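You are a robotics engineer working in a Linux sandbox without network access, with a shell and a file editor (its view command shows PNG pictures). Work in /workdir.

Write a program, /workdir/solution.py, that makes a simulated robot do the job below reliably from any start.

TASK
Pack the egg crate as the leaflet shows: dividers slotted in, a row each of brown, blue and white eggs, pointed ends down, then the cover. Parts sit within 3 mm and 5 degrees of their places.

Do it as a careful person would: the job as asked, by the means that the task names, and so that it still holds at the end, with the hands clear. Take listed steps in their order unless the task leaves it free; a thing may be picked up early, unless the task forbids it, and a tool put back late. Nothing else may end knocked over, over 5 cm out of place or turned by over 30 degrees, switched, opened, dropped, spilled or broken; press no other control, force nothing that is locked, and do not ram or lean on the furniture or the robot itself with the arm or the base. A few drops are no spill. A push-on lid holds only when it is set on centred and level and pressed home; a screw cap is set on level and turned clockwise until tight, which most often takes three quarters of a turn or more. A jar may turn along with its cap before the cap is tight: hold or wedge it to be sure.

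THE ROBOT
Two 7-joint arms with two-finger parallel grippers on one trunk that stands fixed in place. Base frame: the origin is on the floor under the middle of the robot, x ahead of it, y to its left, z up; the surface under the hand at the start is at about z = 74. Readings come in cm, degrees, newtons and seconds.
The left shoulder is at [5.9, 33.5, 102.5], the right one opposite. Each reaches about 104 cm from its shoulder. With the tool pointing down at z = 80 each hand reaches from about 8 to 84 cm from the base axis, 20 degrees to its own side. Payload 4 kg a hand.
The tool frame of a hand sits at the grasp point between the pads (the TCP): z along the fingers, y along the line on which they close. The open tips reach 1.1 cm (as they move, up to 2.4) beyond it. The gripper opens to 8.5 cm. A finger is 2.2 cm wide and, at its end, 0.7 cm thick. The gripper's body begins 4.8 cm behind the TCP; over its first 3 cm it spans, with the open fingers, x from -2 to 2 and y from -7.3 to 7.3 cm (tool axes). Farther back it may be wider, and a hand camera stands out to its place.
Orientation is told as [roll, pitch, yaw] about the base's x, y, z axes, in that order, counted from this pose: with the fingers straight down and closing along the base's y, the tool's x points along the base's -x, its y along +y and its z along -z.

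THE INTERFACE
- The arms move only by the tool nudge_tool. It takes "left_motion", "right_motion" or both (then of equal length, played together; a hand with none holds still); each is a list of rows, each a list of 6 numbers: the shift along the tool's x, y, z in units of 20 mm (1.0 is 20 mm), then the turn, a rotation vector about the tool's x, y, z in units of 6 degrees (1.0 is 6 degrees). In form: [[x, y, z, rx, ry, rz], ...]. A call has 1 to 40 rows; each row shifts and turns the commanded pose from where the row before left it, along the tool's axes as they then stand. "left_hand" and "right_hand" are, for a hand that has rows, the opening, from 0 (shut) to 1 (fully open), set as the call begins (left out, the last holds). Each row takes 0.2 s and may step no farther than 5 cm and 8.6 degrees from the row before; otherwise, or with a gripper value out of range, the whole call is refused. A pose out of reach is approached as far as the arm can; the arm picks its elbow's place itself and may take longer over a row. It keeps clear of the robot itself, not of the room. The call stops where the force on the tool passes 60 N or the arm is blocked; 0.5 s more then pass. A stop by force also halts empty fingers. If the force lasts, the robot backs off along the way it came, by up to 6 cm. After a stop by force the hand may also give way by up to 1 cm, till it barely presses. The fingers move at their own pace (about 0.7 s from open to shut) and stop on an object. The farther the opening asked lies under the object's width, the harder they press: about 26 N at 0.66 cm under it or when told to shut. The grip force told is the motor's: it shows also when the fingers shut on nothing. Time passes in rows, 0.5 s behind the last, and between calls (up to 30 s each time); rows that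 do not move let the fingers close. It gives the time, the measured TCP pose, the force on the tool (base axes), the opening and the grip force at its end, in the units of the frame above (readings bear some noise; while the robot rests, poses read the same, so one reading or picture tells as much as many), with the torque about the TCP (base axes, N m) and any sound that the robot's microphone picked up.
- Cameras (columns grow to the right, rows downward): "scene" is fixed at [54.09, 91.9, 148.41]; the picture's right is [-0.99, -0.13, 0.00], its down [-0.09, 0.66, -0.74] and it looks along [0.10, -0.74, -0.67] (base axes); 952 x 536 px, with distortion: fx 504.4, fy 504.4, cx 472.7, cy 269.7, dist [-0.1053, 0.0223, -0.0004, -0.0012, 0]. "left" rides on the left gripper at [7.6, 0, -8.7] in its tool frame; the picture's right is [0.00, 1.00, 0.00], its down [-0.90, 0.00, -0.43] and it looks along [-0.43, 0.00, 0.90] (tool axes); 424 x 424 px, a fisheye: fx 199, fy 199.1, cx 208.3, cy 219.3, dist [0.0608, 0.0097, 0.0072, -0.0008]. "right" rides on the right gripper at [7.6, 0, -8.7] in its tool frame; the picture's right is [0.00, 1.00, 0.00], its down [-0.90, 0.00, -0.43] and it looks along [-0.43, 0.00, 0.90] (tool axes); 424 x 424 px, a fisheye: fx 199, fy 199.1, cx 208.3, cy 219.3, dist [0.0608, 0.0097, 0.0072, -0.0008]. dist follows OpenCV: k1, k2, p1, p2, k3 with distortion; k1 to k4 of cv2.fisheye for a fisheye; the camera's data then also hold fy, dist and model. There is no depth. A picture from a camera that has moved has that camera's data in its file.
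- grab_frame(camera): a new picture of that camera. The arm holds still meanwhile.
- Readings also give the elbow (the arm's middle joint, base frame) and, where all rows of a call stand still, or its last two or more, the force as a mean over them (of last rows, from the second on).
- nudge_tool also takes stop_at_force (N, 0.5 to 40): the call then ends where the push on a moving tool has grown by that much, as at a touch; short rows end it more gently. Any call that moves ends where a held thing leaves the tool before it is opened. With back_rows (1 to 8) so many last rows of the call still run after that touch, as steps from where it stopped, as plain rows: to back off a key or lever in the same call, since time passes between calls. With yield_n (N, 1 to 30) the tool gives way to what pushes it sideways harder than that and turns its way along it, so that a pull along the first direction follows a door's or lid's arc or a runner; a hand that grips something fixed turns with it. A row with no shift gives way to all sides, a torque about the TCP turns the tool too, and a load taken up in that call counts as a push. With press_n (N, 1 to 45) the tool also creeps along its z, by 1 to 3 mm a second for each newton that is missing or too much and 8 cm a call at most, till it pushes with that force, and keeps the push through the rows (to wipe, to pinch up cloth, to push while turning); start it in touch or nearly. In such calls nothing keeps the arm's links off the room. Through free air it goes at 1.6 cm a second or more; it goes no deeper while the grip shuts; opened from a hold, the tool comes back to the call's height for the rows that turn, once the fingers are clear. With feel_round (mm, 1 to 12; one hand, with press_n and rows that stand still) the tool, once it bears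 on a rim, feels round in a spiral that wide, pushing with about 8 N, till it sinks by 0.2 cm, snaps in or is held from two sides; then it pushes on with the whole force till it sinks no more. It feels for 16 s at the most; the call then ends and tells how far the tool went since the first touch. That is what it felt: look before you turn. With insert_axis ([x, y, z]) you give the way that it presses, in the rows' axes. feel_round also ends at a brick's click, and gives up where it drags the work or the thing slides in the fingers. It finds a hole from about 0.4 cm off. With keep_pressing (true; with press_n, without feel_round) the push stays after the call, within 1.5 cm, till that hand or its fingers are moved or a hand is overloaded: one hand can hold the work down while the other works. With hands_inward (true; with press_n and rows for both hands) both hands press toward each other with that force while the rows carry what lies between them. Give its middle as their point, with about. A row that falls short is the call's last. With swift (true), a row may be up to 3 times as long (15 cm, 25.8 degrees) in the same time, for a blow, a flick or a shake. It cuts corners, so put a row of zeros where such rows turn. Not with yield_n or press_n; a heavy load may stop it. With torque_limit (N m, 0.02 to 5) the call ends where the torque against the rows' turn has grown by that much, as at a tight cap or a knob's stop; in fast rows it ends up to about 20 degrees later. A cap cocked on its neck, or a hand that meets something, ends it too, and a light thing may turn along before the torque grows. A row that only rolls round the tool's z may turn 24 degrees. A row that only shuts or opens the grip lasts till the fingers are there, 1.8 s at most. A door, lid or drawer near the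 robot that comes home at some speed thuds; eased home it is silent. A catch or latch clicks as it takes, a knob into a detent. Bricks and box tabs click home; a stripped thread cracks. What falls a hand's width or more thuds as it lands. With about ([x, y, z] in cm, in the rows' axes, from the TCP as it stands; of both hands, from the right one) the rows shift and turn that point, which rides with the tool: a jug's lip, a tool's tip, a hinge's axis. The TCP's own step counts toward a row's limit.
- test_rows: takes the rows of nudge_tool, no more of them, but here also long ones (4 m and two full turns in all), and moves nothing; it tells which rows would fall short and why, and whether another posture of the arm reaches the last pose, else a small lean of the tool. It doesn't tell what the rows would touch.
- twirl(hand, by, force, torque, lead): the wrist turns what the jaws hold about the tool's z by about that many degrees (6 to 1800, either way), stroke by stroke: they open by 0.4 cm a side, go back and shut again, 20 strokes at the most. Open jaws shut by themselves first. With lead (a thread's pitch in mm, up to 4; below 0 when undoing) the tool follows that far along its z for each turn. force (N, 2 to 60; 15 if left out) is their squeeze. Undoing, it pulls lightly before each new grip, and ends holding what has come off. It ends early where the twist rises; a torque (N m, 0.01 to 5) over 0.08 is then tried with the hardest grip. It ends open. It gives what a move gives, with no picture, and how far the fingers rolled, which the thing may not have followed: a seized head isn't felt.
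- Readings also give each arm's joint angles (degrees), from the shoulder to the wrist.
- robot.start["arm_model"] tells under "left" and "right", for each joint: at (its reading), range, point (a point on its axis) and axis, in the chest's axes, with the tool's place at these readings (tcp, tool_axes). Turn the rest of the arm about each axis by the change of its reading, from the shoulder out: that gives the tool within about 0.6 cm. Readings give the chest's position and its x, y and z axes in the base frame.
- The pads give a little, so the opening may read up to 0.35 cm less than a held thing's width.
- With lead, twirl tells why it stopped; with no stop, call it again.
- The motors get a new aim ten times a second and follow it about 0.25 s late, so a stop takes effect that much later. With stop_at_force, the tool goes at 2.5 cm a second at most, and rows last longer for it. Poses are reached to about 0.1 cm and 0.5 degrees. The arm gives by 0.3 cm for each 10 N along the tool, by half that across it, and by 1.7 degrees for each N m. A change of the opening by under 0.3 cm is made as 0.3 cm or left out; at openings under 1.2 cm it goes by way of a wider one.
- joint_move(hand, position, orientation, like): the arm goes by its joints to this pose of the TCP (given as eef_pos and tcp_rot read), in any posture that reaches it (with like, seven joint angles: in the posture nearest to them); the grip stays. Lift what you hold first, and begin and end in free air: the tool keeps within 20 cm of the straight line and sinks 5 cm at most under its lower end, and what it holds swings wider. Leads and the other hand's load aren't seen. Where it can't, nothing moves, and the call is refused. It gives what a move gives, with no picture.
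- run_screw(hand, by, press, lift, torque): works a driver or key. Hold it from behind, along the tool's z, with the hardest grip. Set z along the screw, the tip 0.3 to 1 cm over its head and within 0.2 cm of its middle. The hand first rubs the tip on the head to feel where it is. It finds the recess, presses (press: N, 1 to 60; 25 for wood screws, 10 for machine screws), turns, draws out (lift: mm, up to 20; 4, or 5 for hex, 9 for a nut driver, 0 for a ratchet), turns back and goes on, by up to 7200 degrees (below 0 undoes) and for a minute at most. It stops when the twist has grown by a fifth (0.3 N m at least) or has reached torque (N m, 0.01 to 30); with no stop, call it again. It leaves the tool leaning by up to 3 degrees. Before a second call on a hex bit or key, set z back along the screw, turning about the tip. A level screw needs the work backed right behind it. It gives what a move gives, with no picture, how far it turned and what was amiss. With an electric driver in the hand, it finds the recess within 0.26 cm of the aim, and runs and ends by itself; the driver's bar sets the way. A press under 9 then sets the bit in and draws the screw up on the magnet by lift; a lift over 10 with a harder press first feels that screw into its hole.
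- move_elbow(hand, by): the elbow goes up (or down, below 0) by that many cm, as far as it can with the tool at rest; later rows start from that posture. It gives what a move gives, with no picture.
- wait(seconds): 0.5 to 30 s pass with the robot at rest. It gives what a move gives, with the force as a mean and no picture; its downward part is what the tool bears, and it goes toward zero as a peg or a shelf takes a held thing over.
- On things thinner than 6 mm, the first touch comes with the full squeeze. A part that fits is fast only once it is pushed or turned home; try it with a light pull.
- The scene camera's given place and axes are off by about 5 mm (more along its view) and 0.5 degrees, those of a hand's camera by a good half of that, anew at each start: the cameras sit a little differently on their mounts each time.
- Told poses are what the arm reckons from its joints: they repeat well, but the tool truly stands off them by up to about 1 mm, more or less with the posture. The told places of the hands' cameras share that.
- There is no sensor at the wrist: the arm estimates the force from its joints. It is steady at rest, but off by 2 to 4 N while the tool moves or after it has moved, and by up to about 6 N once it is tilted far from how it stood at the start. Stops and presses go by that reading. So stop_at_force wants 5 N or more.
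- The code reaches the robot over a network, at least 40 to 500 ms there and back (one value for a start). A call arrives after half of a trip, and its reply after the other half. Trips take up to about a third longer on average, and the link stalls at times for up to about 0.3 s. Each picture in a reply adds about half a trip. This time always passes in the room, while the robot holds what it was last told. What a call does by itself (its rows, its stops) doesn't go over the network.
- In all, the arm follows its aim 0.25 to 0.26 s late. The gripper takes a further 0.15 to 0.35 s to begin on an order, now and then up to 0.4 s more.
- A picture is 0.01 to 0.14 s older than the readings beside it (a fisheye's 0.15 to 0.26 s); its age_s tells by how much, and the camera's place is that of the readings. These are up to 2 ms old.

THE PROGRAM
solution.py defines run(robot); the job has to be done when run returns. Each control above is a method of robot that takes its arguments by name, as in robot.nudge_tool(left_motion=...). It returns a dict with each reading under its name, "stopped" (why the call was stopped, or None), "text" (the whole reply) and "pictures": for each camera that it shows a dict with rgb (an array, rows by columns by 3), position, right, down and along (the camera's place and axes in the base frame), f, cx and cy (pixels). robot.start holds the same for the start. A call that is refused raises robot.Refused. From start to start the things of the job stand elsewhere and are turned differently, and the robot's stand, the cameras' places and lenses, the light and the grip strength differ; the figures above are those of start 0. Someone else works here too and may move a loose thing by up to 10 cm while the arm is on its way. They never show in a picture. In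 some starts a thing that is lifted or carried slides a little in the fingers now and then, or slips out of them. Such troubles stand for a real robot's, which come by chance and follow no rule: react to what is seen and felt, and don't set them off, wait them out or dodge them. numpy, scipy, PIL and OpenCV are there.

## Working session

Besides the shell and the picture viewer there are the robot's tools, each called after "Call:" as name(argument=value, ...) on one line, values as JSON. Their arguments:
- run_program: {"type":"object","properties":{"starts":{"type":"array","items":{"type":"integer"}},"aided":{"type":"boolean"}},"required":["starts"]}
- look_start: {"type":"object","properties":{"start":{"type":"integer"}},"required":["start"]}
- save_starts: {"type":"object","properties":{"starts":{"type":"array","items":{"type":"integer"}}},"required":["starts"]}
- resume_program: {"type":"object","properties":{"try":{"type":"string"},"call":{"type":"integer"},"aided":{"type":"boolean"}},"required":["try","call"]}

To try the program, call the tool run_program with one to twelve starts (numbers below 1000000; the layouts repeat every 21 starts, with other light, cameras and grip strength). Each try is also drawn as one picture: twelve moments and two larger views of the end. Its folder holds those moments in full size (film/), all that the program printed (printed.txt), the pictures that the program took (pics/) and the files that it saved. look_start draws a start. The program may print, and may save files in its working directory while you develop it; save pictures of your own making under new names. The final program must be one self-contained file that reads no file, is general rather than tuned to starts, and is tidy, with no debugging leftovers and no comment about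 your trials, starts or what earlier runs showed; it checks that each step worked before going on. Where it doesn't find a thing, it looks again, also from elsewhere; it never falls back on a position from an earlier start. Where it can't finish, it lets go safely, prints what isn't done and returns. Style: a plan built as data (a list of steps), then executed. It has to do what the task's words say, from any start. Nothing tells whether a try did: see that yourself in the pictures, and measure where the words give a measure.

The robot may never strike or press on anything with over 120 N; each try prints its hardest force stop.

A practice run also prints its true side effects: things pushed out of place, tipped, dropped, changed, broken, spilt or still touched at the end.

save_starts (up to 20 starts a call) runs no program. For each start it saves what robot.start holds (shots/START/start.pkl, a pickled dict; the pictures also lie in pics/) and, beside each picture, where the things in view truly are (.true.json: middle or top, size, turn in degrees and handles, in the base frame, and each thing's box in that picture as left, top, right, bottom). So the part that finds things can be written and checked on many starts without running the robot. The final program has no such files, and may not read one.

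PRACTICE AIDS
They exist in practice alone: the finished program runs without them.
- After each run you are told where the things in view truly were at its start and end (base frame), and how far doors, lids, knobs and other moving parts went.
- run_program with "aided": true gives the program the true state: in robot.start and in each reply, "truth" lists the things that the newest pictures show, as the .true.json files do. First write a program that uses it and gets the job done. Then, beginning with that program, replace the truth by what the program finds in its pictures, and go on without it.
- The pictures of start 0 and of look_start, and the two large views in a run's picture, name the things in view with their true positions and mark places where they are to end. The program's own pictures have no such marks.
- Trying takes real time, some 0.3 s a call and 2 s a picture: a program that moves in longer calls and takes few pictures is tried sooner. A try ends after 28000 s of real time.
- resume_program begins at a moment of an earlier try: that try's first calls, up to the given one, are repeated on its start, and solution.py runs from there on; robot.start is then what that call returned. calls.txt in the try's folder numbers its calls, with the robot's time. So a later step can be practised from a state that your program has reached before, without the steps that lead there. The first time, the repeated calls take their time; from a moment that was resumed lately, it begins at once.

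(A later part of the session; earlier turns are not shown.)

```bash
cd /workdir; cat dev/p1*.py | head -420
```

```text
"""Pack the egg crate: long dividers, short dividers, three rows of eggs, cover.

Lengths are in cm and angles in degrees. Every part is described by a small
solid model, which is fitted to the pictures of the hand cameras.
"""
import contextlib
import functools
import itertools
from collections import Counter, namedtuple

import cv2
import numpy as np
from scipy.spatial.transform import Rotation

UP = np.array([0.0, 0.0, 1.0])
TABLE_Z = 74.0


# ----------------------------------------------------------------- geometry

def turn(vector):
    """Rotation matrix of a rotation vector given in degrees."""
    return Rotation.from_rotvec(np.radians(vector)).as_matrix()


def turn_of(matrix):
    return np.degrees(Rotation.from_matrix(matrix).as_rotvec())


def unit(v):
    return v / (np.linalg.norm(v, axis=-1, keepdims=True) + 1e-12)


def wrap(angle, period=360.0):
    return (angle + period / 2) % period - period / 2


def heading(v):
    return np.degrees(np.arctan2(v[1], v[0]))


def angle_between(a, b):
    return np.degrees(np.arccos(np.clip(unit(a) @ unit(b), -1, 1)))


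class Pose:
    """A place and an orientation; called with points, it carries them into its parent frame."""

    def __init__(self, p=(0, 0, 0), R=None):
        self.p = np.array(p, float)
        self.R = np.eye(3) if R is None else R

    def __call__(self, points):
        return np.asarray(points, float) @ self.R.T + self.p

    def __matmul__(self, other):
        R = self.R @ other.R
        return Pose(self(other.p), 1.5 * R - 0.5 * R @ R.T @ R)

    def inverse(self):
        return Pose(-self.R.T @ self.p, self.R.T)

    def shifted(self, by):
        return Pose(self.p + by, self.R)

    def stepped(self, step):
        """Shifted and turned along and about its own axes."""
        return self @ Pose(step[:3], turn(step[3:6]))

    @property
    def yaw(self):
        return heading(self.R[:, 0])

    @property
    def tilt(self):
        return angle_between(self.R[:, 2], UP)


def flat_pose(p, yaw):
    return Pose(p, turn([0, 0, yaw]))


def distance(a, b):
    return np.linalg.norm(a.p - b.p)


# ------------------------------------------------------------------- models

TABLE, PALE, PALE_SIDE, DARK, DARK_SIDE, RACK, RACK_SIDE, TRAY, TRAY_SIDE, \
    BOARD, BOARD_SIDE, HAND, HAND_SIDE, HOLE, BROWN, BLUE, WHITE, ANY_EGG = range(18)
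EGG_COLOURS = {"brown": BROWN, "blue": BLUE, "white": WHITE}

# Usual colour of each surface once the table has been balanced to PALETTE[TABLE].
PALETTE = np.array([
    (102, 128, 106), (209, 185, 143), (107, 89, 61), (131, 95, 71), (67, 48, 35), (178, 149, 107),
    (84, 62, 35), (74, 58, 45), (50, 40, 30), (129, 104, 74), (75, 60, 38), (50, 50, 52),
    (40, 40, 42), (115, 92, 60), (160, 110, 73), (136, 169, 174), (209, 186, 176)], np.float32)


def tone(colour):
    """Hue and brightness of a colour, each in units of its usual spread on one surface."""
    r, g, b = np.moveaxis(np.log(np.maximum(colour, 0) + 6), -1, 0)
    return np.stack([(r - g) / 0.07, (b - g) / 0.08, g / 0.27], -1)


def colour_step(a, b):
    """The direction in colour that best tells b from a, whatever their shading."""
    spread = 0.06 * (np.outer(a, a) + np.outer(b, b)) + 200 * np.eye(3)
    return unit(np.linalg.solve(spread, b - a))


STEPS = np.array([[colour_step(a, b) for b in PALETTE] for a in PALETTE])

PITCH = 5.6
FLOOR_Z = 1.6
RIM_Z = 3.4
HOLE_RADIUS = 1.48
DIVIDER_HEIGHT = 1.8
EGG_RADIUS, EGG_BLUNT, EGG_POINTED = 2.15, 2.5, 3.2
EGG_SEAT_Z = 3.8
EGG_PIVOT = (0, 0, -1.23)
EGG_UPSIDE_DOWN = Pose([0, 0, -0.39], turn([180, 0, 0]))
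TRAY_PITCH = 6.4
RACK_PITCH = 3.4
RACK_SEAT_Z = 1.7
LEDGE_Z = 2.4


def grid(pitch):
    return [((i - 1.5) * pitch, (j - 1) * pitch) for j in range(3) for i in range(4)]


def mirrored(boxes, axes):
    """Boxes (surface, x range, y range, z range) together with their mirror images."""
    for axis in axes:
        boxes = boxes + [b[:axis + 1] + ((-b[axis + 1][1], -b[axis + 1][0]),) + b[axis + 2:]
                         for b in boxes if b[axis + 1][0] != -b[axis + 1][1]]
    return boxes


def between_gaps(half_length, gaps, width):
    ends = [-half_length] + [g + s * width / 2 for g in gaps for s in (-1, 1)] + [half_length]
    return list(zip(ends[::2], ends[1::2]))


class Boxes:
    """A solid made of boxes, possibly with round holes in an upper face."""

    def __init__(self, boxes, holes=(), spacing=0.45):
        self.surface = np.array([b[0] for b in boxes])
        self.low, self.high = np.array([b[1:] for b in boxes], float).transpose(2, 0, 1)
        self.holes = np.array(holes, float).reshape(-1, 3)
        self.bound = np.linalg.norm(np.maximum(-self.low, self.high), axis=1).max()
        points, tangents = [], []
        for low, high in zip(self.low, self.high):
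            for axis, sides in itertools.product(range(3), itertools.product((0, 1), repeat=2)):
                count = max(1, int(round((high[axis] - low[axis]) / spacing)))
                share = np.insert(np.tile(sides, (count, 1)).astype(float), axis,
                                  (np.arange(count) + 0.5) / count, axis=1)
                points.append(low + share * (high - low))
                tangents.append(np.tile(np.eye(3)[axis], (count, 1)))
        points, tangents = np.vstack(points), np.vstack(tangents)
        around = np.array(list(itertools.product((-0.004, 0.004), repeat=3)))
        probes = (points[:, None] + around)[:, :, None]
        filled = ((probes > self.low) & (probes < self.high)).all(3).any(2).sum(1)
        self.points, self.tangents = points[filled == 2], tangents[filled == 2]
        spines = [np.where(high - low == max(high - low), (low, high), (low + high) / 2)
                  for low, high in zip(self.low, self.high)]
        self.core = np.vstack([np.linspace(a, b, int(np.linalg.norm(b - a) / 1.3) + 3)[1:-1]
                               for a, b in spines])
        self.surfaces = np.union1d(self.surface, self.surface + 1)

    def cast(self, origin, rays):
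        """Distance and surface of the first hit of each ray."""
        inverse = 1 / np.where(abs(rays) < 1e-9, 1e-9, rays)[:, None]
        origin = np.reshape(origin, (-1, 1, 3))
        a, b = (self.low - origin) * inverse, (self.high - origin) * inverse
        enter = np.minimum(a, b)
        near = enter.max(2)
        near[(near > np.maximum(a, b).min(2)) | (near < 0)] = np.inf
        index, box = np.arange(len(rays)), near.argmin(1)
        return near[index, box], self.surface[box] + (enter[index, box].argmax(1) != 2)

    def distance(self, points):
        beyond = np.maximum(self.low - points[:, None], points[:, None] - self.high)
        gaps = (np.linalg.norm(np.maximum(beyond, 0), axis=2) + np.minimum(beyond.max(2), 0)).min(1)
        for hole in self.holes:
            gaps = np.maximum(gaps, HOLE_RADIUS - np.linalg.norm((points - hole)[:, :2], axis=1) - 9 * (points[:, 2] > hole[2]))
        return gaps

    def outline(self, eye):
        """Edge points, their tangents and the surface inside each (-1: to be found by casting)."""
        a = np.linspace(0, 2 * np.pi, 20, endpoint=False)
        spokes = np.stack([np.cos(a), np.sin(a), 0 * a], 1)
        rims = (self.holes[:, None] + HOLE_RADIUS * spokes).reshape(-1, 3)
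        along = np.tile(np.cross(UP, spokes), (len(self.holes), 1))
        return (np.vstack([self.points, rims]), np.vstack([self.tangents, along]),
                np.r_[np.full(len(self.points), -1), np.full(len(rims), HOLE)])


class Ovoid:
    """An egg with its widest ring at the origin and its blunt end up."""

    def __init__(self, surface):
        self.surface, self.bound = surface, EGG_POINTED
        latitude, longitude = np.meshgrid(np.radians(np.arange(-87.5, 90, 5)),
                                          np.radians(np.arange(0, 360, 6)))
        ball = np.stack([np.cos(latitude) * np.cos(longitude), np.cos(latitude) * np.sin(longitude),
                         np.sin(latitude)], -1).reshape(-1, 3)
        radii = np.where(ball[:, 2:] > 0, self.radii(1), self.radii(-1))
        self.points, self.normals = ball * radii, unit(ball / radii)
        self.core, self.surfaces = 1.6 * np.vstack([np.eye(3), -np.eye(3), np.zeros(3)]), [surface]

    @staticmethod
    def radii(side):
        return np.array([EGG_RADIUS, EGG_RADIUS, EGG_BLUNT if side > 0 else EGG_POINTED])

    def cast(self, origin, rays):
        best = np.full(len(rays), np.inf)
        for side in (1, -1):
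            o, d = origin / self.radii(side), rays / self.radii(side)
            a, b, c = (d * d).sum(-1), (o * d).sum(-1), (o * o).sum(-1) - 1
            near = (-b - np.sqrt(np.maximum(b * b - a * c, 0))) / a
            hit = (b * b > a * c) & (near > 0) & (side * (o[..., 2] + near * d[:, 2]) >= 0)
            best = np.where(hit, np.minimum(best, near), best)
        return best, np.full(len(rays), self.surface)

    def distance(self, points):
        radii = np.where(points[:, 2:] > 0, self.radii(1), self.radii(-1))
        return (np.linalg.norm(points / radii, axis=1) - 1) * EGG_RADIUS

    def outline(self, eye):
        sight = unit(-eye)
        u = unit(np.cross(sight, [0.8, 0.6, 0.1]))
        a = np.linspace(0, 2 * np.pi, 64, endpoint=False)[:, None]
        spokes = np.cos(a) * u + np.sin(a) * np.cross(sight, u)
        rays = self.points - eye
        index = ((rays / (rays @ sight)[:, None]) @ spokes.T).argmax(0)
        tangents = unit(np.cross(self.normals[index], rays[index]))
        return self.points[index], tangents, np.full(len(index), self.surface)


def crate_shape(inner=(11.2, 8.4), slot=0.6, deep=0.52, wall=0.9, outer=(12.85, 10.05),
                ledge=LEDGE_Z, rim=RIM_Z):
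    x, y = inner
    height = (FLOOR_Z, rim)
    boxes = [(PALE, (-outer[0], outer[0]), (-outer[1], outer[1]), (0, FLOOR_Z)),
             (PALE, (x + deep, x + wall), (-y - wall, y + wall), height),
             (PALE, (-x - deep, x + deep), (y + deep, y + wall), height),
             (PALE, (x + wall, outer[0]), (-outer[1], outer[1]), (FLOOR_Z, ledge)),
             (PALE, (-x - wall, x + wall), (y + wall, outer[1]), (FLOOR_Z, ledge))]
    boxes += [(PALE, (x, x + deep), span, height)
              for span in between_gaps(y + deep, (-PITCH / 2, PITCH / 2), slot)[1:]]
    boxes += [(PALE, span, (y, y + deep), height)
              for span in between_gaps(x, (-PITCH, 0, PITCH), slot)[2:]]
    return Boxes(mirrored(boxes, (0, 1)), [xy + (FLOOR_Z,) for xy in grid(PITCH)])


def divider_shape(half_length, notches, side, notch=0.6, half=0.2):
    """A divider about its middle; side is +1 with the notches above and -1 with them below."""
    edge = side * DIVIDER_HEIGHT / 2
    boxes = [(DARK, (-half_length, half_length), (-half, half), tuple(sorted((0, -edge))))]
    boxes += [(DARK, span, (-half, half), tuple(sorted((0, edge))))
              for span in between_gaps(half_length, notches, notch)]
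    return Boxes(boxes, spacing=0.3)


def rack_seats(count):
    return [(i - (count - 1) / 2) * RACK_PITCH for i in range(count)]


def rack_shape(count, post=(6.25, 7.5), margin=1.55, base=0.7, top=1.6, slot=0.66):
    half = rack_seats(count)[-1] + margin
    boxes = [(BOARD, (-post[1], post[1]), (-half, half), (0, base))]
    boxes += [(RACK, post, span, (base, top)) for span in between_gaps(half, rack_seats(count), slot)]
    return Boxes(mirrored(boxes, (0,)))


def tray_shape(half=(12.8, 9.6), top=1.6):
    return Boxes([(TRAY, (-half[0], half[0]), (-half[1], half[1]), (0, top))],
                 [xy + (top,) for xy in grid(TRAY_PITCH)], spacing=0.8)


def cover_shape(outer=(12.85, 10.05), wall=0.6, skirt=4.6, top=5.05, slat=(1.7, 3.9), edge=7.85,
                batten=(3.45, 5.0), batten_y=3.9, batten_z=5.85, bar=(5.55, 0.85), bar_z=(6.3, 7.5)):
    x, y = outer
    boxes = [(PALE, (x - wall, x), (-y, y), (0, skirt)),
             (PALE, (wall - x, x - wall), (y - wall, y), (0, skirt)),
             (PALE, (-x, x), slat, (skirt, top)),
             (PALE, (-x, x), (edge, y), (skirt, top)),
             (DARK, batten, (-batten_y, batten_y), (top, batten_z)),
             (DARK, batten, (-0.6, 0.6), (batten_z, bar_z[0])),
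             (DARK, (-bar[0], bar[0]), (-bar[1], bar[1]), bar_z)]
    return Boxes(mirrored(boxes, (0, 1)))


def tip_reach(opening):
    """How far the fingertips reach beyond the TCP."""
    return np.sqrt(5.715 ** 2 - (opening / 2 - 0.7) ** 2) - 3.37


def pad_shape(opening):
    tip, y = tip_reach(opening) - 0.09, opening / 2
    return Boxes(mirrored([(HAND, (-1.0, 1.0), (y, y + 0.7), (tip - 3.4, tip))], (1,)), spacing=0.15)


def hand_shape(opening, spacing=50.0):
    """Fingers, palm and camera."""
    tip, y = tip_reach(opening), opening / 2
    return Boxes(mirrored([(HAND, (-1.1, 1.1), (y, y + 0.7), (tip - 3.7, tip)),
                           (HAND, (-1.0, 1.0), (y + 0.3, y + 1.25), (tip - 4, tip - 0.9)),
                           (HAND, (-1.5, 1.6), (y - 0.1, y + 3.5), (-8, tip - 3.1)),
                           (HAND, (-2.0, 2.1), (max(0.1, y - 1.4), 7.3), (-8, tip - 5.0)),
                           (HAND, (-2.0, 2.3), (-7.3, 7.3), (-12, -4.6)),
                           (HAND, (-6.0, -2.0), (-2.5, 2.5), (-13, -8)),
                           (HAND, (5.5, 10.0), (-2.5, 2.5), (-14, -9.9))], (1,)), spacing=spacing)


@functools.lru_cache
def hand_points(opening):
    return hand_shape(opening, spacing=0.3).points


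DIVIDERS = ("long", "short")
NOTCHES = {"long": ((-PITCH, 0, PITCH), 1), "short": ((-PITCH / 2, PITCH / 2), -1)}
SHAPES = {
    "crate": crate_shape(),
    "long": divider_shape(11.65, *NOTCHES["long"]),
    "short": divider_shape(8.85, *NOTCHES["short"]),
    "long rack": rack_shape(2),
    "short rack": rack_shape(3),
    "tray": tray_shape(),
    "cover": cover_shape(),
    **{colour: Ovoid(surface) for colour, surface in EGG_COLOURS.items()},
}


class Thing:
    """A part or a holder.

    on is the holder or the arm that carries it, and home its first holder and its seat there.
    A part is astray while it is in no proper place, and lost while its pose is not known.
    """

    def __init__(self, kind, pose, on=None, shape=None):
        self.kind, self.pose, self.on, self.shape = kind, pose, on, shape or SHAPES[kind]
        self.home = (on, on.pose.inverse() @ pose if on else pose)
        self.astray = self.lost = False


def cast(things, origin, rays):
    """Distance and surface of the first hit of each ray; a miss counts as the table."""
    depth, surface = np.full(len(rays), np.inf), np.full(len(rays), TABLE)
    for thing in things:
        local = rays @ thing.pose.R
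        start = np.broadcast_to(thing.pose.inverse()(origin), local.shape)
        near = np.flatnonzero((np.cross(start, local) ** 2).sum(1) < thing.shape.bound ** 2)
        if len(near):
            d, s = thing.shape.cast(start[near], local[near])
            closer = d < depth[near]
            depth[near[closer]], surface[near[closer]] = d[closer], s[closer]
    return depth, surface


# ----------------------------------------------------------------- pictures

CAMERA_ON_TOOL = (7.65, 0, -8.65)


class Camera:
    """What has been learnt about a hand camera: errors of its mount and lens, and the table's look."""

    def __init__(self):
        self.error = np.zeros(9)
        self.table_z = TABLE_Z
        self.gain = None
        self.slack = 1.6


class View:
    """One picture of a hand camera, balanced on the colour of the table."""

    def __init__(self, picture, camera, tool, opening):
        self.picture, self.camera, self.tool = picture, camera, tool
        axes = np.array([picture["right"], picture["down"], picture["along"]]).T
        self.told = Pose(tool(CAMERA_ON_TOOL), Rotation.from_matrix(axes).as_matrix())
        self.set_error(camera.error)
        raw = cv2.GaussianBlur(picture["rgb"].astype(np.float32), (0, 0), 0.6)
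        r, g, b = cv2.blur(raw, (5, 5))[::3, ::3].reshape(-1, 3).T
        table = (g > 1.13 * r) & (g > 1.05 * b) & (b > 0.85 * r) & (g > 12) & (g < 235)
        if table.sum() > 300 or camera.gain is None:
            chosen = table if table.sum() > 300 else g > 12
            camera.gain = PALETTE[TABLE] / np.median(np.c_[r, g, b][chosen], axis=0)
        self.image = raw * camera.gain.astype(np.float32)
        clipped = np.clip((raw - 232) / 15, 0, 1)
        for c in (1, 0):
            lacking = np.maximum(1.08 * self.image[..., c + 1] - self.image[..., c], 0)
            self.image[..., c] += lacking * clipped[..., c]
        self.pads = Thing("pads", tool, shape=pad_shape(opening))
        self.hand = Thing("hand", tool, shape=hand_shape(opening))

    def set_error(self, error):
        picture = self.picture
        self.eye = self.told.stepped(error)
        self.focal = np.array([picture["f"], picture["fy"]]) * (1 + error[6] / 100)
        self.centre = np.array([picture["cx"], picture["cy"]]) + error[7:9]

    def stretch(self, angle):
        k, a = self.picture["dist"], angle * angle
        return 1 + a * (k[0] + a * (k[1] + a * (k[2] + a * k[3])))

    def project(self, points):
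        q = (points - self.eye.p) @ self.eye.R
        radius = np.hypot(q[..., 0], q[..., 1]) + 1e-12
        angle = np.minimum(np.arctan2(radius, q[..., 2]), 1.6)
        return q[..., :2] * (angle * self.stretch(angle) / radius)[..., None] * self.focal + self.centre

    def rays(self, pixels):
        q = (pixels - self.centre) / self.focal
        angle = radius = np.linalg.norm(q, axis=-1, keepdims=True)
```

```bash
cd /workdir; sed -n 420,800p dev/p1_vision.py
```

```text
        angle = radius = np.linalg.norm(q, axis=-1, keepdims=True)
        for _ in range(8):
            angle = radius / self.stretch(angle)
        return np.concatenate([unit(q) * np.sin(angle), np.cos(angle)], -1) @ self.eye.R.T

    def inside(self, pixels):
        size = np.array(self.image.shape[1::-1])
        return ((pixels > 4) & (pixels < size - 5)).all(-1) & (
            np.linalg.norm((pixels - self.centre) / self.focal, axis=-1) < 1.17)

    def colours(self, pixels):
        pixels = pixels.astype(np.float32)
        return cv2.remap(self.image, pixels[..., 0], pixels[..., 1], cv2.INTER_LINEAR,
                         borderMode=cv2.BORDER_REPLICATE)

    def likeness(self, points, surface):
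        """How much the picture looks like a surface at rows of points, from 0 to 1."""
        pixels = self.project(points)
        choices = list(EGG_COLOURS.values()) if surface == ANY_EGG else [surface]
        apart = ((tone(self.colours(pixels))[..., None, :] - tone(PALETTE[choices])) ** 2).sum(-1)
        return np.where(self.inside(pixels), 1 / (1 + (apart.min(-1) / 4) ** 2), 0.3)

    def patch(self, group, scene):
        """The tones of the picture where a group of things should be in sight."""
        pixels = np.stack(np.meshgrid(*(np.arange(0.0, n, 4) for n in self.image.shape[1::-1])), -1)
        pixels = pixels[self.inside(pixels)]
        rays = self.rays(pixels)
        depth = cast(group, self.eye.p, rays)[0]
        hit = np.flatnonzero(depth < np.inf)
        others = [t for t in scene if t not in group] + [self.hand]
        column, row = pixels[hit[depth[hit] < cast(others, self.eye.p, rays[hit])[0]]].astype(int).T
        return tone(self.image[row, column])

    def bare_share(self, group, scene):
        """The share of a group's area in the picture that shows the bare table instead."""
        apart = self.patch(group, scene)[:, :2] - tone(PALETTE[TABLE])[:2]
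        return ((apart[:, 0] < 2.0) & (apart[:, 1] < 1.4)).mean() if len(apart) else 1.0

    def traces(self, shape, scene):
        """For every second pixel, how much more it looks like a shape than like the known scene."""
        tones = tone(self.image[::2, ::2])
        pixels = 2.0 * np.indices(tones.shape[:2]).transpose(1, 2, 0)[..., ::-1]
        surface = cast(scene + [self.hand], self.eye.p, self.rays(pixels).reshape(-1, 3))[1]
        surface = surface.reshape(tones.shape[:2])
        alike = 1 / (1 + (((tones[:, :, None] - tone(PALETTE)) ** 2).sum(-1) / 5) ** 2)
        explained = np.zeros(surface.shape)
        for known in np.unique(surface):
            near = cv2.dilate((surface == known).astype(np.uint8), np.ones((3, 3)))
            explained = np.maximum(explained, near * alike[..., known])
        trace = np.maximum(alike[..., shape.surfaces].max(-1) - explained, 0) * self.inside(pixels)
        return trace - cv2.GaussianBlur(trace, (0, 0), 12)

    def egg_colour(self, egg, scene):
        """The colour of an egg, or None if none is seen at its place."""
        tones = self.patch([egg], scene)
        if len(tones) < 6:
            return None
        apart = {name: np.linalg.norm((np.median(tones, axis=0) - tone(PALETTE[surface])) * (1, 1, 0.7))
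                 for name, surface in EGG_COLOURS.items()}
        name = min(apart, key=apart.get)
        return name if apart[name] < 2.3 else None

    def far_end(self, divider, offsets):
        """Points on top of a divider, given from its end that is ahead of the hand."""
        end = np.sign(divider.pose.R[:, 0] @ self.tool.R[:, 0])
        corner = divider.shape.high.max(0) * (1, 0, 1)
        return divider.pose((corner + offsets) * (end, end, 1))

    def overhang(self, divider, beyond):
        """How far ahead of its expected place the far end of a divider is seen against a surface."""
        tip = self.far_end(divider, [[0, 0, 0], [1, 0, 0]])
        start, end = self.project(tip)
        scale = np.linalg.norm(end - start)
        found, clear = self.find_edges(tip[:1], unit(end - start)[None], STEPS[DARK, [beyond]], 1.3 * scale)
        return (found[0] - start) @ (end - start) / scale ** 2 if clear[0] else np.inf

    def notch_lead(self, divider):
        """How much more plainly a divider shows notches where they should be than on its other edge."""
        notches, side = NOTCHES[divider.kind]
        places = [[[[x + slip + beside, 0, z] for beside in (-0.6, 0, 0.6)] for slip in (-0.2, 0, 0.2)]
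                  for z in (0.55 * side, -0.55 * side) for x in notches]
        pixels = self.project(divider.pose(places))
        tones = tone(self.colours(pixels.reshape(-1, 3, 2))).reshape(pixels.shape[:3] + (3,))
        odd = np.linalg.norm(tones[:, :, ::2] - tones[:, :, 1:2], axis=3).min(2).max(1)
        rays = unit(divider.pose(places)[:, 1, 1] - self.eye.p)
        seen = self.inside(pixels).all((1, 2)) & (cast([self.hand], self.eye.p, rays)[0] == np.inf)
        here, there = odd.reshape(2, -1)[:, seen.reshape(2, -1).all(0)]
        return (here - there).sum()

    def on_edge(self, divider):
        """Whether the far end of a divider shows as a thin line against the table."""
        points = self.far_end(divider, [[[x, y, 0] for x in (-0.6, -0.45, -0.3)] for y in (-0.7, 0, 0.7)])
        left, top, right = tone(self.colours(self.project(points)))[..., 0].mean(1)
        note("   on edge %.1f" % (top - max(left, right)))  # DEBUG
        return top - max(left, right) > 2.5

    def edges(self, thing, scene, margin=1.8):
        """The clear edges of a thing: own points, directions across them and colour steps.

        An egg's outline has no colour step, as the shade round it varies too much.
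        """
        points, tangents, within = thing.shape.outline(thing.pose.inverse()(self.eye.p))
        world = thing.pose(points)
        pixels = self.project(world)
        keep = self.inside(pixels)
        points, tangents, within, world, pixels = (
            a[keep] for a in (points, tangents, within, world, pixels))
        along = unit(self.project(world + 0.01 * tangents @ thing.pose.R.T) - pixels)
        across = along[:, ::-1] * (-1, 1)
        offsets = np.array([-margin, -0.25, 0.25, margin])[:, None, None]
        rays = self.rays(pixels + offsets * across).reshape(-1, 3)
        solids = [t for t in scene if t is not thing] + [thing] * isinstance(thing.shape, Boxes)
        solids += [self.hand] * (thing is not self.pads)
        depth, surface = (a.reshape(4, -1) for a in cast(solids, self.eye.p, rays))
        distance = np.linalg.norm(world - self.eye.p, axis=1)
        seen = depth[1:3].min(0) > distance - 0.25
        if thing is not self.pads:
            seen &= ~np.isin(surface, (HAND, HAND_SIDE)).any(0)
        if isinstance(thing.shape, Ovoid):
            return points[seen], across[seen], np.zeros((seen.sum(), 3))
        if thing.kind in DIVIDERS and thing.pose.tilt > 30:
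            own = (cast([thing], self.eye.p, rays)[0] < np.inf).reshape(4, -1)
            seen &= own[1] != own[2]
            return points[seen], across[seen], np.zeros((seen.sum(), 3))
        seen &= (within >= 0) | (depth[1:3].min(0) < distance + 0.25)
        seen &= (surface[0] == surface[1]) & (surface[2] == surface[3])
        seen &= (within != HOLE) | ((surface == PALE).all(0) & (depth.min(0) > distance - 0.8))
        before, after = np.where(within >= 0, within, surface[1]), surface[2]
        seen &= (before != after) & (np.minimum(before, after) != HAND)
        return points[seen], across[seen], STEPS[before, after][seen]

    def find_edges(self, world, across, steps, reach):
        """Where each edge lies in the picture, looking reach pixels to either side."""
        pixels = self.project(world)
        if not len(pixels):
            return pixels, np.zeros(0, bool)
        offsets = np.arange(-reach - 1.5, reach + 1.6, 0.5)
        line = pixels[:, None] + offsets[:, None] * across[:, None]
        aside = 0.8 * (across[:, ::-1] * (1, -1))[:, None]
        colours = (self.colours(line - aside) + self.colours(line) + self.colours(line + aside)) / 3
        change = (colours[:, 4:] - colours[:, :-4]) / 2
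        slope = np.where(steps.any(1)[:, None], (change * steps[:, None]).sum(2),
                         0.6 * np.linalg.norm(change, axis=2))
        offsets = offsets[2:-2]
        peak = (slope[:, 1:-1] >= slope[:, :-2]) & (slope[:, 1:-1] >= slope[:, 2:])
        merit = peak * slope[:, 1:-1] / (1 + (offsets[1:-1] / reach) ** 2)
        index, k = np.arange(len(pixels)), merit.argmax(1) + 1
        a, b, c = (slope[index, k + d] for d in (-1, 0, 1))
        found = offsets[k] + 0.25 * np.clip((a - c) / np.minimum(a - 2 * b + c, -1e-6), -2, 2)
        return pixels + found[:, None] * across, merit.max(1) > 2.5


def solve(residuals, so_far, prior, scale):
    """A robust least-squares step for unknowns that have come so far and have a prior spread."""
    step, stiffness = np.zeros(len(so_far)), np.diag(1 / np.square(prior))
    start = residuals(step)
    slopes = np.stack([(residuals(0.01 * e) - start) / 0.01 for e in np.eye(len(step))], 1)
    for _ in range(10):
        weighted = slopes.T / (1 + ((start + slopes @ step) / scale) ** 2)
        step = -np.linalg.solve(weighted @ slopes + stiffness, weighted @ start + stiffness @ so_far)
    return step, start + slopes @ step


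class Fit:
    """How well a model agrees with the pictures: edges expected, the share found and how closely."""

    def __init__(self, expected, misses, slack):
        self.expected = expected
        self.share = (abs(misses) < slack).sum() / max(expected, 1)
        self.closeness = (1 / (1 + (misses / 0.4) ** 2)).sum() / (expected + 10)

    def good(self, share, expected=15):
        return self.share >= share and self.expected >= expected


ON_TABLE = (0, 1, 5)


def fit(group, views, scene, free=ON_TABLE, reaches=(6, 3, 2), spread=3.0, pivot=(0, 0, 0)):
    """Move the things of the group as one, in the first one's free axes, onto their edges."""
    spread, so_far = np.broadcast_to(spread, len(free)), np.zeros(len(free))
    scene = [t for t in scene if t not in group] + list(group)

    def motion(step):
        full = np.zeros(6)
        full[list(free)] = step
        frame = group[0].pose @ Pose(pivot)
        return frame.stepped(full) @ frame.inverse()

    for reach in reaches:
        matches, expected = [], 0
        for view, thing in itertools.product(views, group):
            points, across, steps = view.edges(thing, scene)
            found, clear = view.find_edges(thing.pose(points), across, steps, reach)
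            matches.append((view, thing.pose(points)[clear], across[clear], found[clear]))
            expected += len(points)

        def residuals(step):
            move = motion(step)
            return np.concatenate([((view.project(move(world)) - found) * across).sum(1)
                                   for view, world, across, found in matches])

        step, left = solve(residuals, so_far, spread, reach / 4)
        so_far += step
        move = motion(step)
        for thing in group:
            thing.pose = move @ thing.pose
    return Fit(expected, left, views[0].camera.slack)


def probes(group, view):
    """Points in sight on each upper surface of a group, and on the table round it."""
    cell, centre = 0.25, group[0].pose.p
    span = np.arange(-group[0].shape.bound - 4, group[0].shape.bound + 4, cell)
    points = np.stack(np.meshgrid(span, span, [20.0]), -1).reshape(-1, 3) + centre
    depth, surface = cast(group, points, np.tile(-UP, (len(points), 1)))
    points[:, 2] = np.maximum(points[:, 2] - depth, view.camera.table_z)
    if group[0].kind == "crate":
        holes = group[0].pose(group[0].shape.holes)
        near = np.linalg.norm(points[:, None] - holes, axis=2).min(1) < HOLE_RADIUS
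        surface[near & (surface == PALE)] = HOLE
    found = []
    for kind in np.unique(surface):
        mask = (surface == kind).reshape(len(span), -1).astype(np.uint8)
        inset = cv2.distanceTransform(mask, cv2.DIST_L2, 3).ravel() * cell
        index = np.flatnonzero((inset >= min(0.7, inset.max() * 0.6)) & (inset < 2.0))
        chosen = points[np.random.default_rng(0).permutation(index)[:150]]
        sight = chosen - view.eye.p
        clear = cast(group, view.eye.p, unit(sight))[0] > np.linalg.norm(sight, axis=1) - 0.3
        if clear.sum() > 5:
            found.append((kind, chosen[clear][:80]))
    return found


def search(group, view, radius, turns, any_egg=False, count=3):
    """The likeliest places of a group on the table, as scores and motions from where it is now."""
    cell, centre = 0.5, group[0].pose.p
    marks = probes(group, view)
    inner = int(radius / cell)
    rim = int(max(np.linalg.norm((p - centre)[:, :2], axis=1).max() for _, p in marks) / cell) + 2
    span = np.arange(-inner - rim, inner + rim + 1) * cell
    plane = np.stack(np.meshgrid(span, span, [0.0], indexing="ij"), -1)[:, :, 0] + centre * (1, 1, 0)
    scores = np.zeros((len(turns), 2 * inner + 1, 2 * inner + 1))
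    for surface, points in marks:
        surface = ANY_EGG if any_egg and surface in EGG_COLOURS.values() else surface
        heights = np.round(points[:, 2] * 2) / 2
        maps = {z: view.likeness(plane + z * UP, surface) for z in set(heights)}
        for score, angle in zip(scores, turns):
            cells = np.round((points - centre) @ turn(angle * UP).T / cell).astype(int) + rim
            for (i, j, _), z in zip(cells, heights):
                score += maps[z][i:i + len(score), j:j + len(score)] / (len(points) * len(marks))
    places = []
    for _ in range(count):
        k, i, j = np.unravel_index(scores.argmax(), scores.shape)
        shift = np.array([i - inner, j - inner, 0]) * cell
        places.append((scores[k, i, j], flat_pose(centre + shift, turns[k]) @ Pose(-centre)))
        scores[max(k - 2, 0):k + 3, max(i - 3, 0):i + 4, max(j - 3, 0):j + 4] = 0
    return places


def least_gap(points, things):
    """How near points come to the table or to any of the things; below 0 within them."""
    gaps = [points[:, 2].min() - TABLE_Z]
    for thing in things:
        near = points[np.linalg.norm(points - thing.pose.p, axis=1) < thing.shape.bound + 1]
        if len(near):
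            gaps.append(thing.shape.distance(thing.pose.inverse()(near)).min())
    return min(gaps)


def seek(part, views, scene, radius, spread):
    """Lay a part on what the scene leaves unexplained, by a shrinking random search round its pose."""
    rng = np.random.default_rng(0)
    traces = [view.traces(part.shape, scene) for view in views]
    core = rng.permutation(part.shape.core)[:60]
    level = flat_pose(part.pose.p * (1, 1, 0) + (TABLE_Z + 3) * UP, part.pose.yaw)
    spread, trials = np.array([radius / 2, radius / 2, 2.5, *spread]), np.zeros((1, 6))
    for count, scatter, blur in ((40000, spread, 3.0), *((8000, k * np.minimum(spread, (4, 4, 4, 90, 20, 20)), b) for k, b in
                                 ((0.3, 3.0), (0.2, 2.2), (0.12, 1.5), (0.07, 1.0), (0.04, 0.7)))):
        trials = np.vstack([trials, rng.choice(trials, count) + rng.normal(size=(count, 6)) * scatter])
        axes = level.R @ Rotation.from_euler("xyz", trials[:, 3:], degrees=True).as_matrix()
        points = level(trials[:, :3])[:, None] + core @ axes.transpose(0, 2, 1)
        heights = points[..., 2].min(1) - TABLE_Z
        scores = -0.1 * (np.maximum(-heights, 0) + np.maximum(heights - 7, 0))
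        scores -= 0.2 * np.maximum(abs(points[..., 0].mean(1) - 62) - 22, 0)
        for view, trace in zip(views, traces):
            column, row = np.clip(view.project(points) / 2 + 0.5, 0, len(trace) - 1).astype(int).T
            scores += cv2.GaussianBlur(trace, (0, 0), blur)[row, column].mean(0) / len(views)
        best = np.argsort(-scores)[:count // 80]
        part.pose, trials = Pose(level(trials[best[0], :3]), axes[best[0]]), trials[best]
    return scores.max()


def ways_to_lie(kind, pose):
    """Poses from which to fit a part that was found only roughly, and how far the fit may go."""
    if kind in EGG_COLOURS:
        leans = [(0, 0), (180, 0), *itertools.product((55, 115), range(0, 360, 72))]
        return ([flat_pose(pose.p, yaw).stepped([0, 0, 0, lean, 0, 0]) for lean, yaw in leans],
                (2, 2, 2, 40, 40, 0.1))
    if kind in DIVIDERS:
        along = pose.R[:, 0]
        across = unit(np.cross(UP, along))
        upright = Pose(pose.p, np.c_[along, across, np.cross(along, across)])
        return [upright.stepped([0, 0, 0, roll, 0, 0]) for roll in (0, 90, 55, -55)], (1, 1, 1, 1, 4, 4)
    return [pose], (2, 2, 2, 8, 8, 8)


def recognise(part, views, scene, radius):
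    """Find a part that may lie in any way within some radius of its pose; tell whether it was found."""
    centre, tried = part.pose, []
    for _ in range(3):
        part.pose = centre
        evidence = seek(part, views, scene + tried, radius,
                        (8, 8, 12) if part.kind == "cover" else (90, 8, 25))
        tried.append(Thing(part.kind, part.pose))
        starts, spread = ways_to_lie(part.kind, part.pose)
        if part.kind in DIVIDERS:
            starts.append(part.home[0].pose @ part.home[1])
        trials = []
        for part.pose in starts:
            result = fit([part], views, scene, range(6), (6, 4, 3, 2, 2), spread)
            gap = least_gap(part.pose(part.shape.points), scene)
            trials.append((result.closeness - 0.3 * min(abs(gap), 1), part.pose))
        score, part.pose = max(trials, key=lambda t: t[0])
        note("   recognise", part.kind, "evidence %.2f" % evidence, tried[-1].pose, "score %.2f" % score, part.pose, np.array([t[0] for t in trials]))  # DEBUG
        if score > (0.42 if part.kind in EGG_COLOURS else 0.27):
            if part.kind in DIVIDERS and part.pose.tilt > 30:
                lead = sum(view.notch_lead(part) for view in views)
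                note("   notch lead %.1f" % lead)  # DEBUG
                part.pose = part.pose.stepped([0, 0, 0, 180 * (lead < 0), 0, 0])
            return True
    return False


def calibrate(camera, views, crate):
    """Learn a camera's errors and the table's height from views of the pads and the empty crate.

    The unknowns are the mount (6), the lens (3), the crate (4), the size of its holes, the
    pads (3) and the arm's own small error in each view (3 each).
    """
    prior = np.array([1, 1, 1, 2, 2, 2, 0.7, 4, 4, 3, 3, 0.1, 3, 0.2] + [0.03] * 3 * (1 + len(views)))
    state, start = np.zeros(len(prior)), Pose([*crate.pose.p[:2], TABLE_Z], crate.pose.R)

    def apply(state):
        camera.error = state[:9]
        crate.pose = start.stepped(np.insert(state[9:13], 3, (0, 0)))
        for view in views:
            view.set_error(camera.error)
            view.pads.pose = view.tool @ Pose(state[14:17])

    def match(view, thing, reach):
        points, across, steps = view.edges(thing, [])
        found, clear = view.find_edges(thing.pose(points), across, steps, reach)
        spokes = np.zeros_like(points)
        if thing is crate:
            spokes = points[:, None] - crate.shape.holes
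            spokes = spokes[np.arange(len(points)), np.linalg.norm(spokes, axis=2).argmin(1)]
            clear &= abs(np.linalg.norm(spokes, axis=1) - HOLE_RADIUS) < 1e-6
        return view, thing, points[clear], spokes[clear], across[clear], found[clear]

    def residuals(step):
        apply(state + step)
        swell, shifts = (state + step)[13], (state + step)[17:].reshape(-1, 3)
        misses = []
        for view, thing, points, spokes, across, found in matches:
            world = thing.pose(points + swell * spokes) + shifts[views.index(view)] * (thing is crate)
            misses.append(((view.project(world) - found) * across).sum(1))
        return np.concatenate(misses)

    apply(state)
    for stage, reach in enumerate((8, 6, 4, 5, 3, 2, 2)):
        matches = [match(view, crate, reach) for view in views]
        matches += [match(view, view.pads, reach) for view in views if stage >= 3]
        state = state + solve(residuals, state, prior, reach / 5)[0]
        apply(state)
    camera.table_z, camera.slack = crate.pose.p[2], 0.9
```

```bash
cd /workdir; cat dev/p2_arm.py; cat dev/debug.py
```

```text
# --------------------------------------------------------------------- arms

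FULL_OPENING = 8.5
ARM_LENGTH = 73.3
WRIST_TO_TCP = 31.0
TOOL_AT_REST = np.diag([-1.0, 1.0, -1.0])
STILL = [[0.0] * 6]


class Mishap(Exception):
    """Something went otherwise than planned; the step is taken up again from what can be seen."""


def leaning(azimuth, tilt):
    """Tool axes with the fingers leaning from straight down toward an azimuth, camera on top."""
    return turn([0, 0, azimuth]) @ turn([0, -tilt, 0]) @ np.diag([1.0, -1.0, -1.0])


def rows_between(start, goal, step):
    """Rows of nudge_tool that lead straight from one pose to another."""
    spin = turn_of(start.R.T @ goal.R)
    count = int(max(np.linalg.norm(goal.p - start.p) / step, np.linalg.norm(spin) / 7.5)) + 1
    shift = (goal.p - start.p) / count
    return [[*(shift @ start.R @ turn(spin * i / count) / 2).tolist(), *(spin / count / 6).tolist()]
            for i in range(count)]


class Arm:
    """One arm with its hand camera.

    aim is the pose last ordered and pose the one measured. held is the part in the hand, held_pose
    its pose in the tool's frame and width its width between the pads. failures are the poses that
    the hand did not get to.
    """

    def __init__(self, robot, side):
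        self.robot, self.side, self.camera = robot, side, Camera()
        start = robot.start
        self.shoulder = np.add(start["chest position"],
                               np.dot(start["arm_model"][side]["point"][1], start["chest axes"]))
        self.read(start)
        self.aim = self.pose
        self.held = self.held_pose = self.width = None
        self.failures = []

    @property
    def grip(self):
        return Grip(0, self.held_pose.inverse(), self.width)

    def read(self, reply):
        angles = Rotation.from_euler("xyz", reply[self.side + "_tcp_rot"], degrees=True)
        self.pose = Pose(reply[self.side + "_eef_pos"], angles.as_matrix() @ TOOL_AT_REST)
        self.opening = reply[self.side + "_opening"]
        self.squeeze = reply[self.side + "_gripper_force"]
        self.force = np.array(reply[self.side + "_ft_force"])

    def spare_reach(self, pose):
        return ARM_LENGTH - np.linalg.norm(pose([0, 0, -WRIST_TO_TCP]) - self.shoulder)

    def is_at(self, goal, shift, angle):
        return (abs(goal.p - self.pose.p).max() <= shift
                and abs(turn_of(goal.R @ self.pose.R.T)).max() <= angle)

    def failures_at(self, pose):
        return sum(np.linalg.norm((pose.p - failed.p)[:2]) < 1.5
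                   and np.linalg.norm(turn_of(pose.R @ failed.R.T)) < 6 for failed in self.failures)

    def vantage(self, point, height=24.0):
        """A pose from which the camera looks down on a point, or as near to it as the arm reaches."""
        point = np.clip(point, (42, -55, 0), (90, 65, 0))
        toward = heading(point - self.shoulder)
        for back, tilt in itertools.product(range(3, 60, 3), (25, 35)):
            pose = Pose(point + turn(toward * UP) @ [-back, 0, TABLE_Z + height], leaning(toward, tilt))
            if self.spare_reach(pose) > 2:
                break
        return pose

    def play(self, rows, opening=None, **options):
        """Run rows and tell whether they were stopped."""
        if opening is not None:
            options[self.side + "_hand"] = float(np.clip(opening / FULL_OPENING, 0, 1))
        for first in range(0, len(rows), 40):
            reply = self.robot.nudge_tool(**{self.side + "_motion": rows[first:first + 40]}, **options)
            self.read(reply)
            if reply["stopped"]:
                self.aim = self.pose
                return True
        return False

    def move(self, *goals, step=3.5, opening=None, **options):
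        """Go through poses, come to rest and tell whether something stopped the way."""
        rows = []
        for goal in goals:
            swing = goal.yaw - self.aim.yaw
            if abs(swing) > 150 and abs(self.aim.yaw) < 170:
                midway = Pose((goal.p + self.aim.p) / 2, turn(swing / 2 * UP) @ self.aim.R)
                rows += rows_between(self.aim, midway, step)
                self.aim = midway
            rows += rows_between(self.aim, goal, step)
            self.aim = goal
        stopped = self.play(rows + 2 * STILL, opening, **options)
        if not self.is_at(self.aim, 0.5, 2):
            self.aim = self.pose
        if self.held:
            self.held.pose = self.pose @ self.held_pose
        return stopped

    def steer(self, *goals, exact=False, **options):
        """Go through free air, and correct the last pose by what is measured."""
        tolerance = (0.075, 0.32) if exact else (0.25, 0.8)
        for _ in range(3):
            if self.move(*goals, **options):
                raise Mishap("the %s arm was stopped on its way" % self.side)
            goals = goals[-1:]
            if self.is_at(goals[0], *tolerance):
                return
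            self.aim = self.pose
        if not self.is_at(goals[0], 0.25, 0.8):
            self.failures.append(goals[0])
            raise Mishap("the %s arm does not get there" % self.side)

    def set_opening(self, opening):
        self.play(5 * STILL, opening)

    def grasp(self, part, grip, squeeze):
        """Shut the jaws on a part, which brings it to the middle between them."""
        self.set_opening(grip.width - squeeze)
        part.on, self.held, self.held_pose, self.width = self, part, grip.pose.inverse(), grip.width
        self.held_pose.p += (self.pose.inverse()(part.pose.p) - self.held_pose.p) * (1, 0, 1)

    def rise(self, height):
        """Go straight up to at least this height over the table."""
        if self.aim.p[2] < TABLE_Z + height - 0.5:
            self.move(self.aim.shifted((TABLE_Z + height - self.aim.p[2]) * UP), step=2.0)

    def face_table(self):
        """Turn the hand from its first pose to its home, the way round that the wrist allows."""
        wrist = self.robot.start[self.side + "_joint angles"][6]
        quarter = 90 if (self.side == "left") == (wrist > 0) else -90
        self.move(Pose(HOME[self.side].p, turn(quarter * UP) @ self.pose.R))
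        self.withdraw()

    def withdraw(self):
        """Go home; by the joints if the straight way does not lead there."""
        home = HOME[self.side]
        self.rise(12)
        self.move(home, step=4.5)
        if not self.is_at(home, 1.5, 5):
            angles = Rotation.from_matrix(home.R @ TOOL_AT_REST).as_euler("xyz", degrees=True)
            try:
                self.read(self.robot.joint_move(hand=self.side, position=home.p.tolist(),
                                                orientation=angles.tolist()))
            except self.robot.Refused:
                raise Mishap("the %s arm does not get home" % self.side) from None
            self.aim = self.pose

    def look(self):
        picture = self.robot.grab_frame(camera=self.side)["pictures"][self.side]
        return View(picture, self.camera, self.pose, self.opening)


# DEBUG harness
import pickle, time, traceback, sys
np.set_printoptions(suppress=True, linewidth=220, precision=2)
Pose.__repr__ = lambda s: "<%.2f %.2f %.2f y%.1f t%.1f>" % (*s.p, s.yaw, s.tilt)
_LOG = []
_OUT = [None]
def note(*a):
    print(*a, file=_OUT[0] or sys.stdout, flush=True)
class _Recorder:
    def __init__(s, robot):
        s._r = robot; s.start = robot.start; s.Refused = robot.Refused; s.calls = []; s.n = 0
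    def __getattr__(s, name):
        f = getattr(s._r, name)
        def call(**k):
            r = f(**k); s.calls.append((name, k, r))
            if r.get("stopped"): note("   !! call %d t=%s stopped: %s" % (len(s.calls), r.get("t"), r["stopped"]))
            extra = [l for l in r.get("text", "").split("\n") if l and not l.startswith(("t:", "left_", "right_", "chest", "truth", "left joints", "right joints")) and name != "grab_frame"]
            if extra and not r.get("stopped"): note("   .. call %d" % len(s.calls), " | ".join(extra)[:300])
            if name == "grab_frame": note("  [picture %d %s call %d]" % (s.n, k["camera"], len(s.calls))); s.n += 1
            return r
        return call
_run = run
def run(robot):
    import builtins
    replay = getattr(robot, "is_replay", False) is True
    if not replay: _OUT[0] = open("notes.txt", "w")
    rec = _Recorder(robot)
    g = globals()
    g["print"] = lambda *a, **k: builtins.print(*a, **k) if "file" in k or replay else (builtins.print("PRINT", *a, file=_OUT[0], flush=True), "Not done" in str(a) and builtins.print(*a))
    try:
        _run(rec)
    except Exception:
        note(traceback.format_exc()); builtins.print('CRASH', traceback.format_exc().splitlines()[-1])
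    finally:
        if not replay:
            for c in rec.calls:
                for p in c[2].get("pictures", {}).values():
                    p["rgb"] = cv2.imencode(".png", p["rgb"])[1]
            pickle.dump((rec.start, rec.calls), open("calls.pkl", "wb"))

# practice only: let go of the held part during its carry
_DROP = [None]
_play = Arm.play
def _play_with_drop(s, rows, opening=None, **options):
    if _DROP[0] is not None and s.held and len(rows) > 3 and abs(np.array(rows)[:, :3]).sum() > 3 and s.pose.p[2] > 81:
        k = int(_DROP[0] * (len(rows) - 2)); _DROP[0] = None; how = HANDLING[s.held.kind]
        if k: _play(s, rows[:k])
        _play(s, (rows[k:] + 3 * STILL)[:3], how.width + 0.9)
        _play(s, 2 * STILL)
        _play(s, 4 * STILL, how.width - how.squeeze)
        s.aim = s.pose; note("   !! dropped on purpose at", s.pose)
        return True
    return _play(s, rows, opening, **options)
Arm.play = _play_with_drop
```

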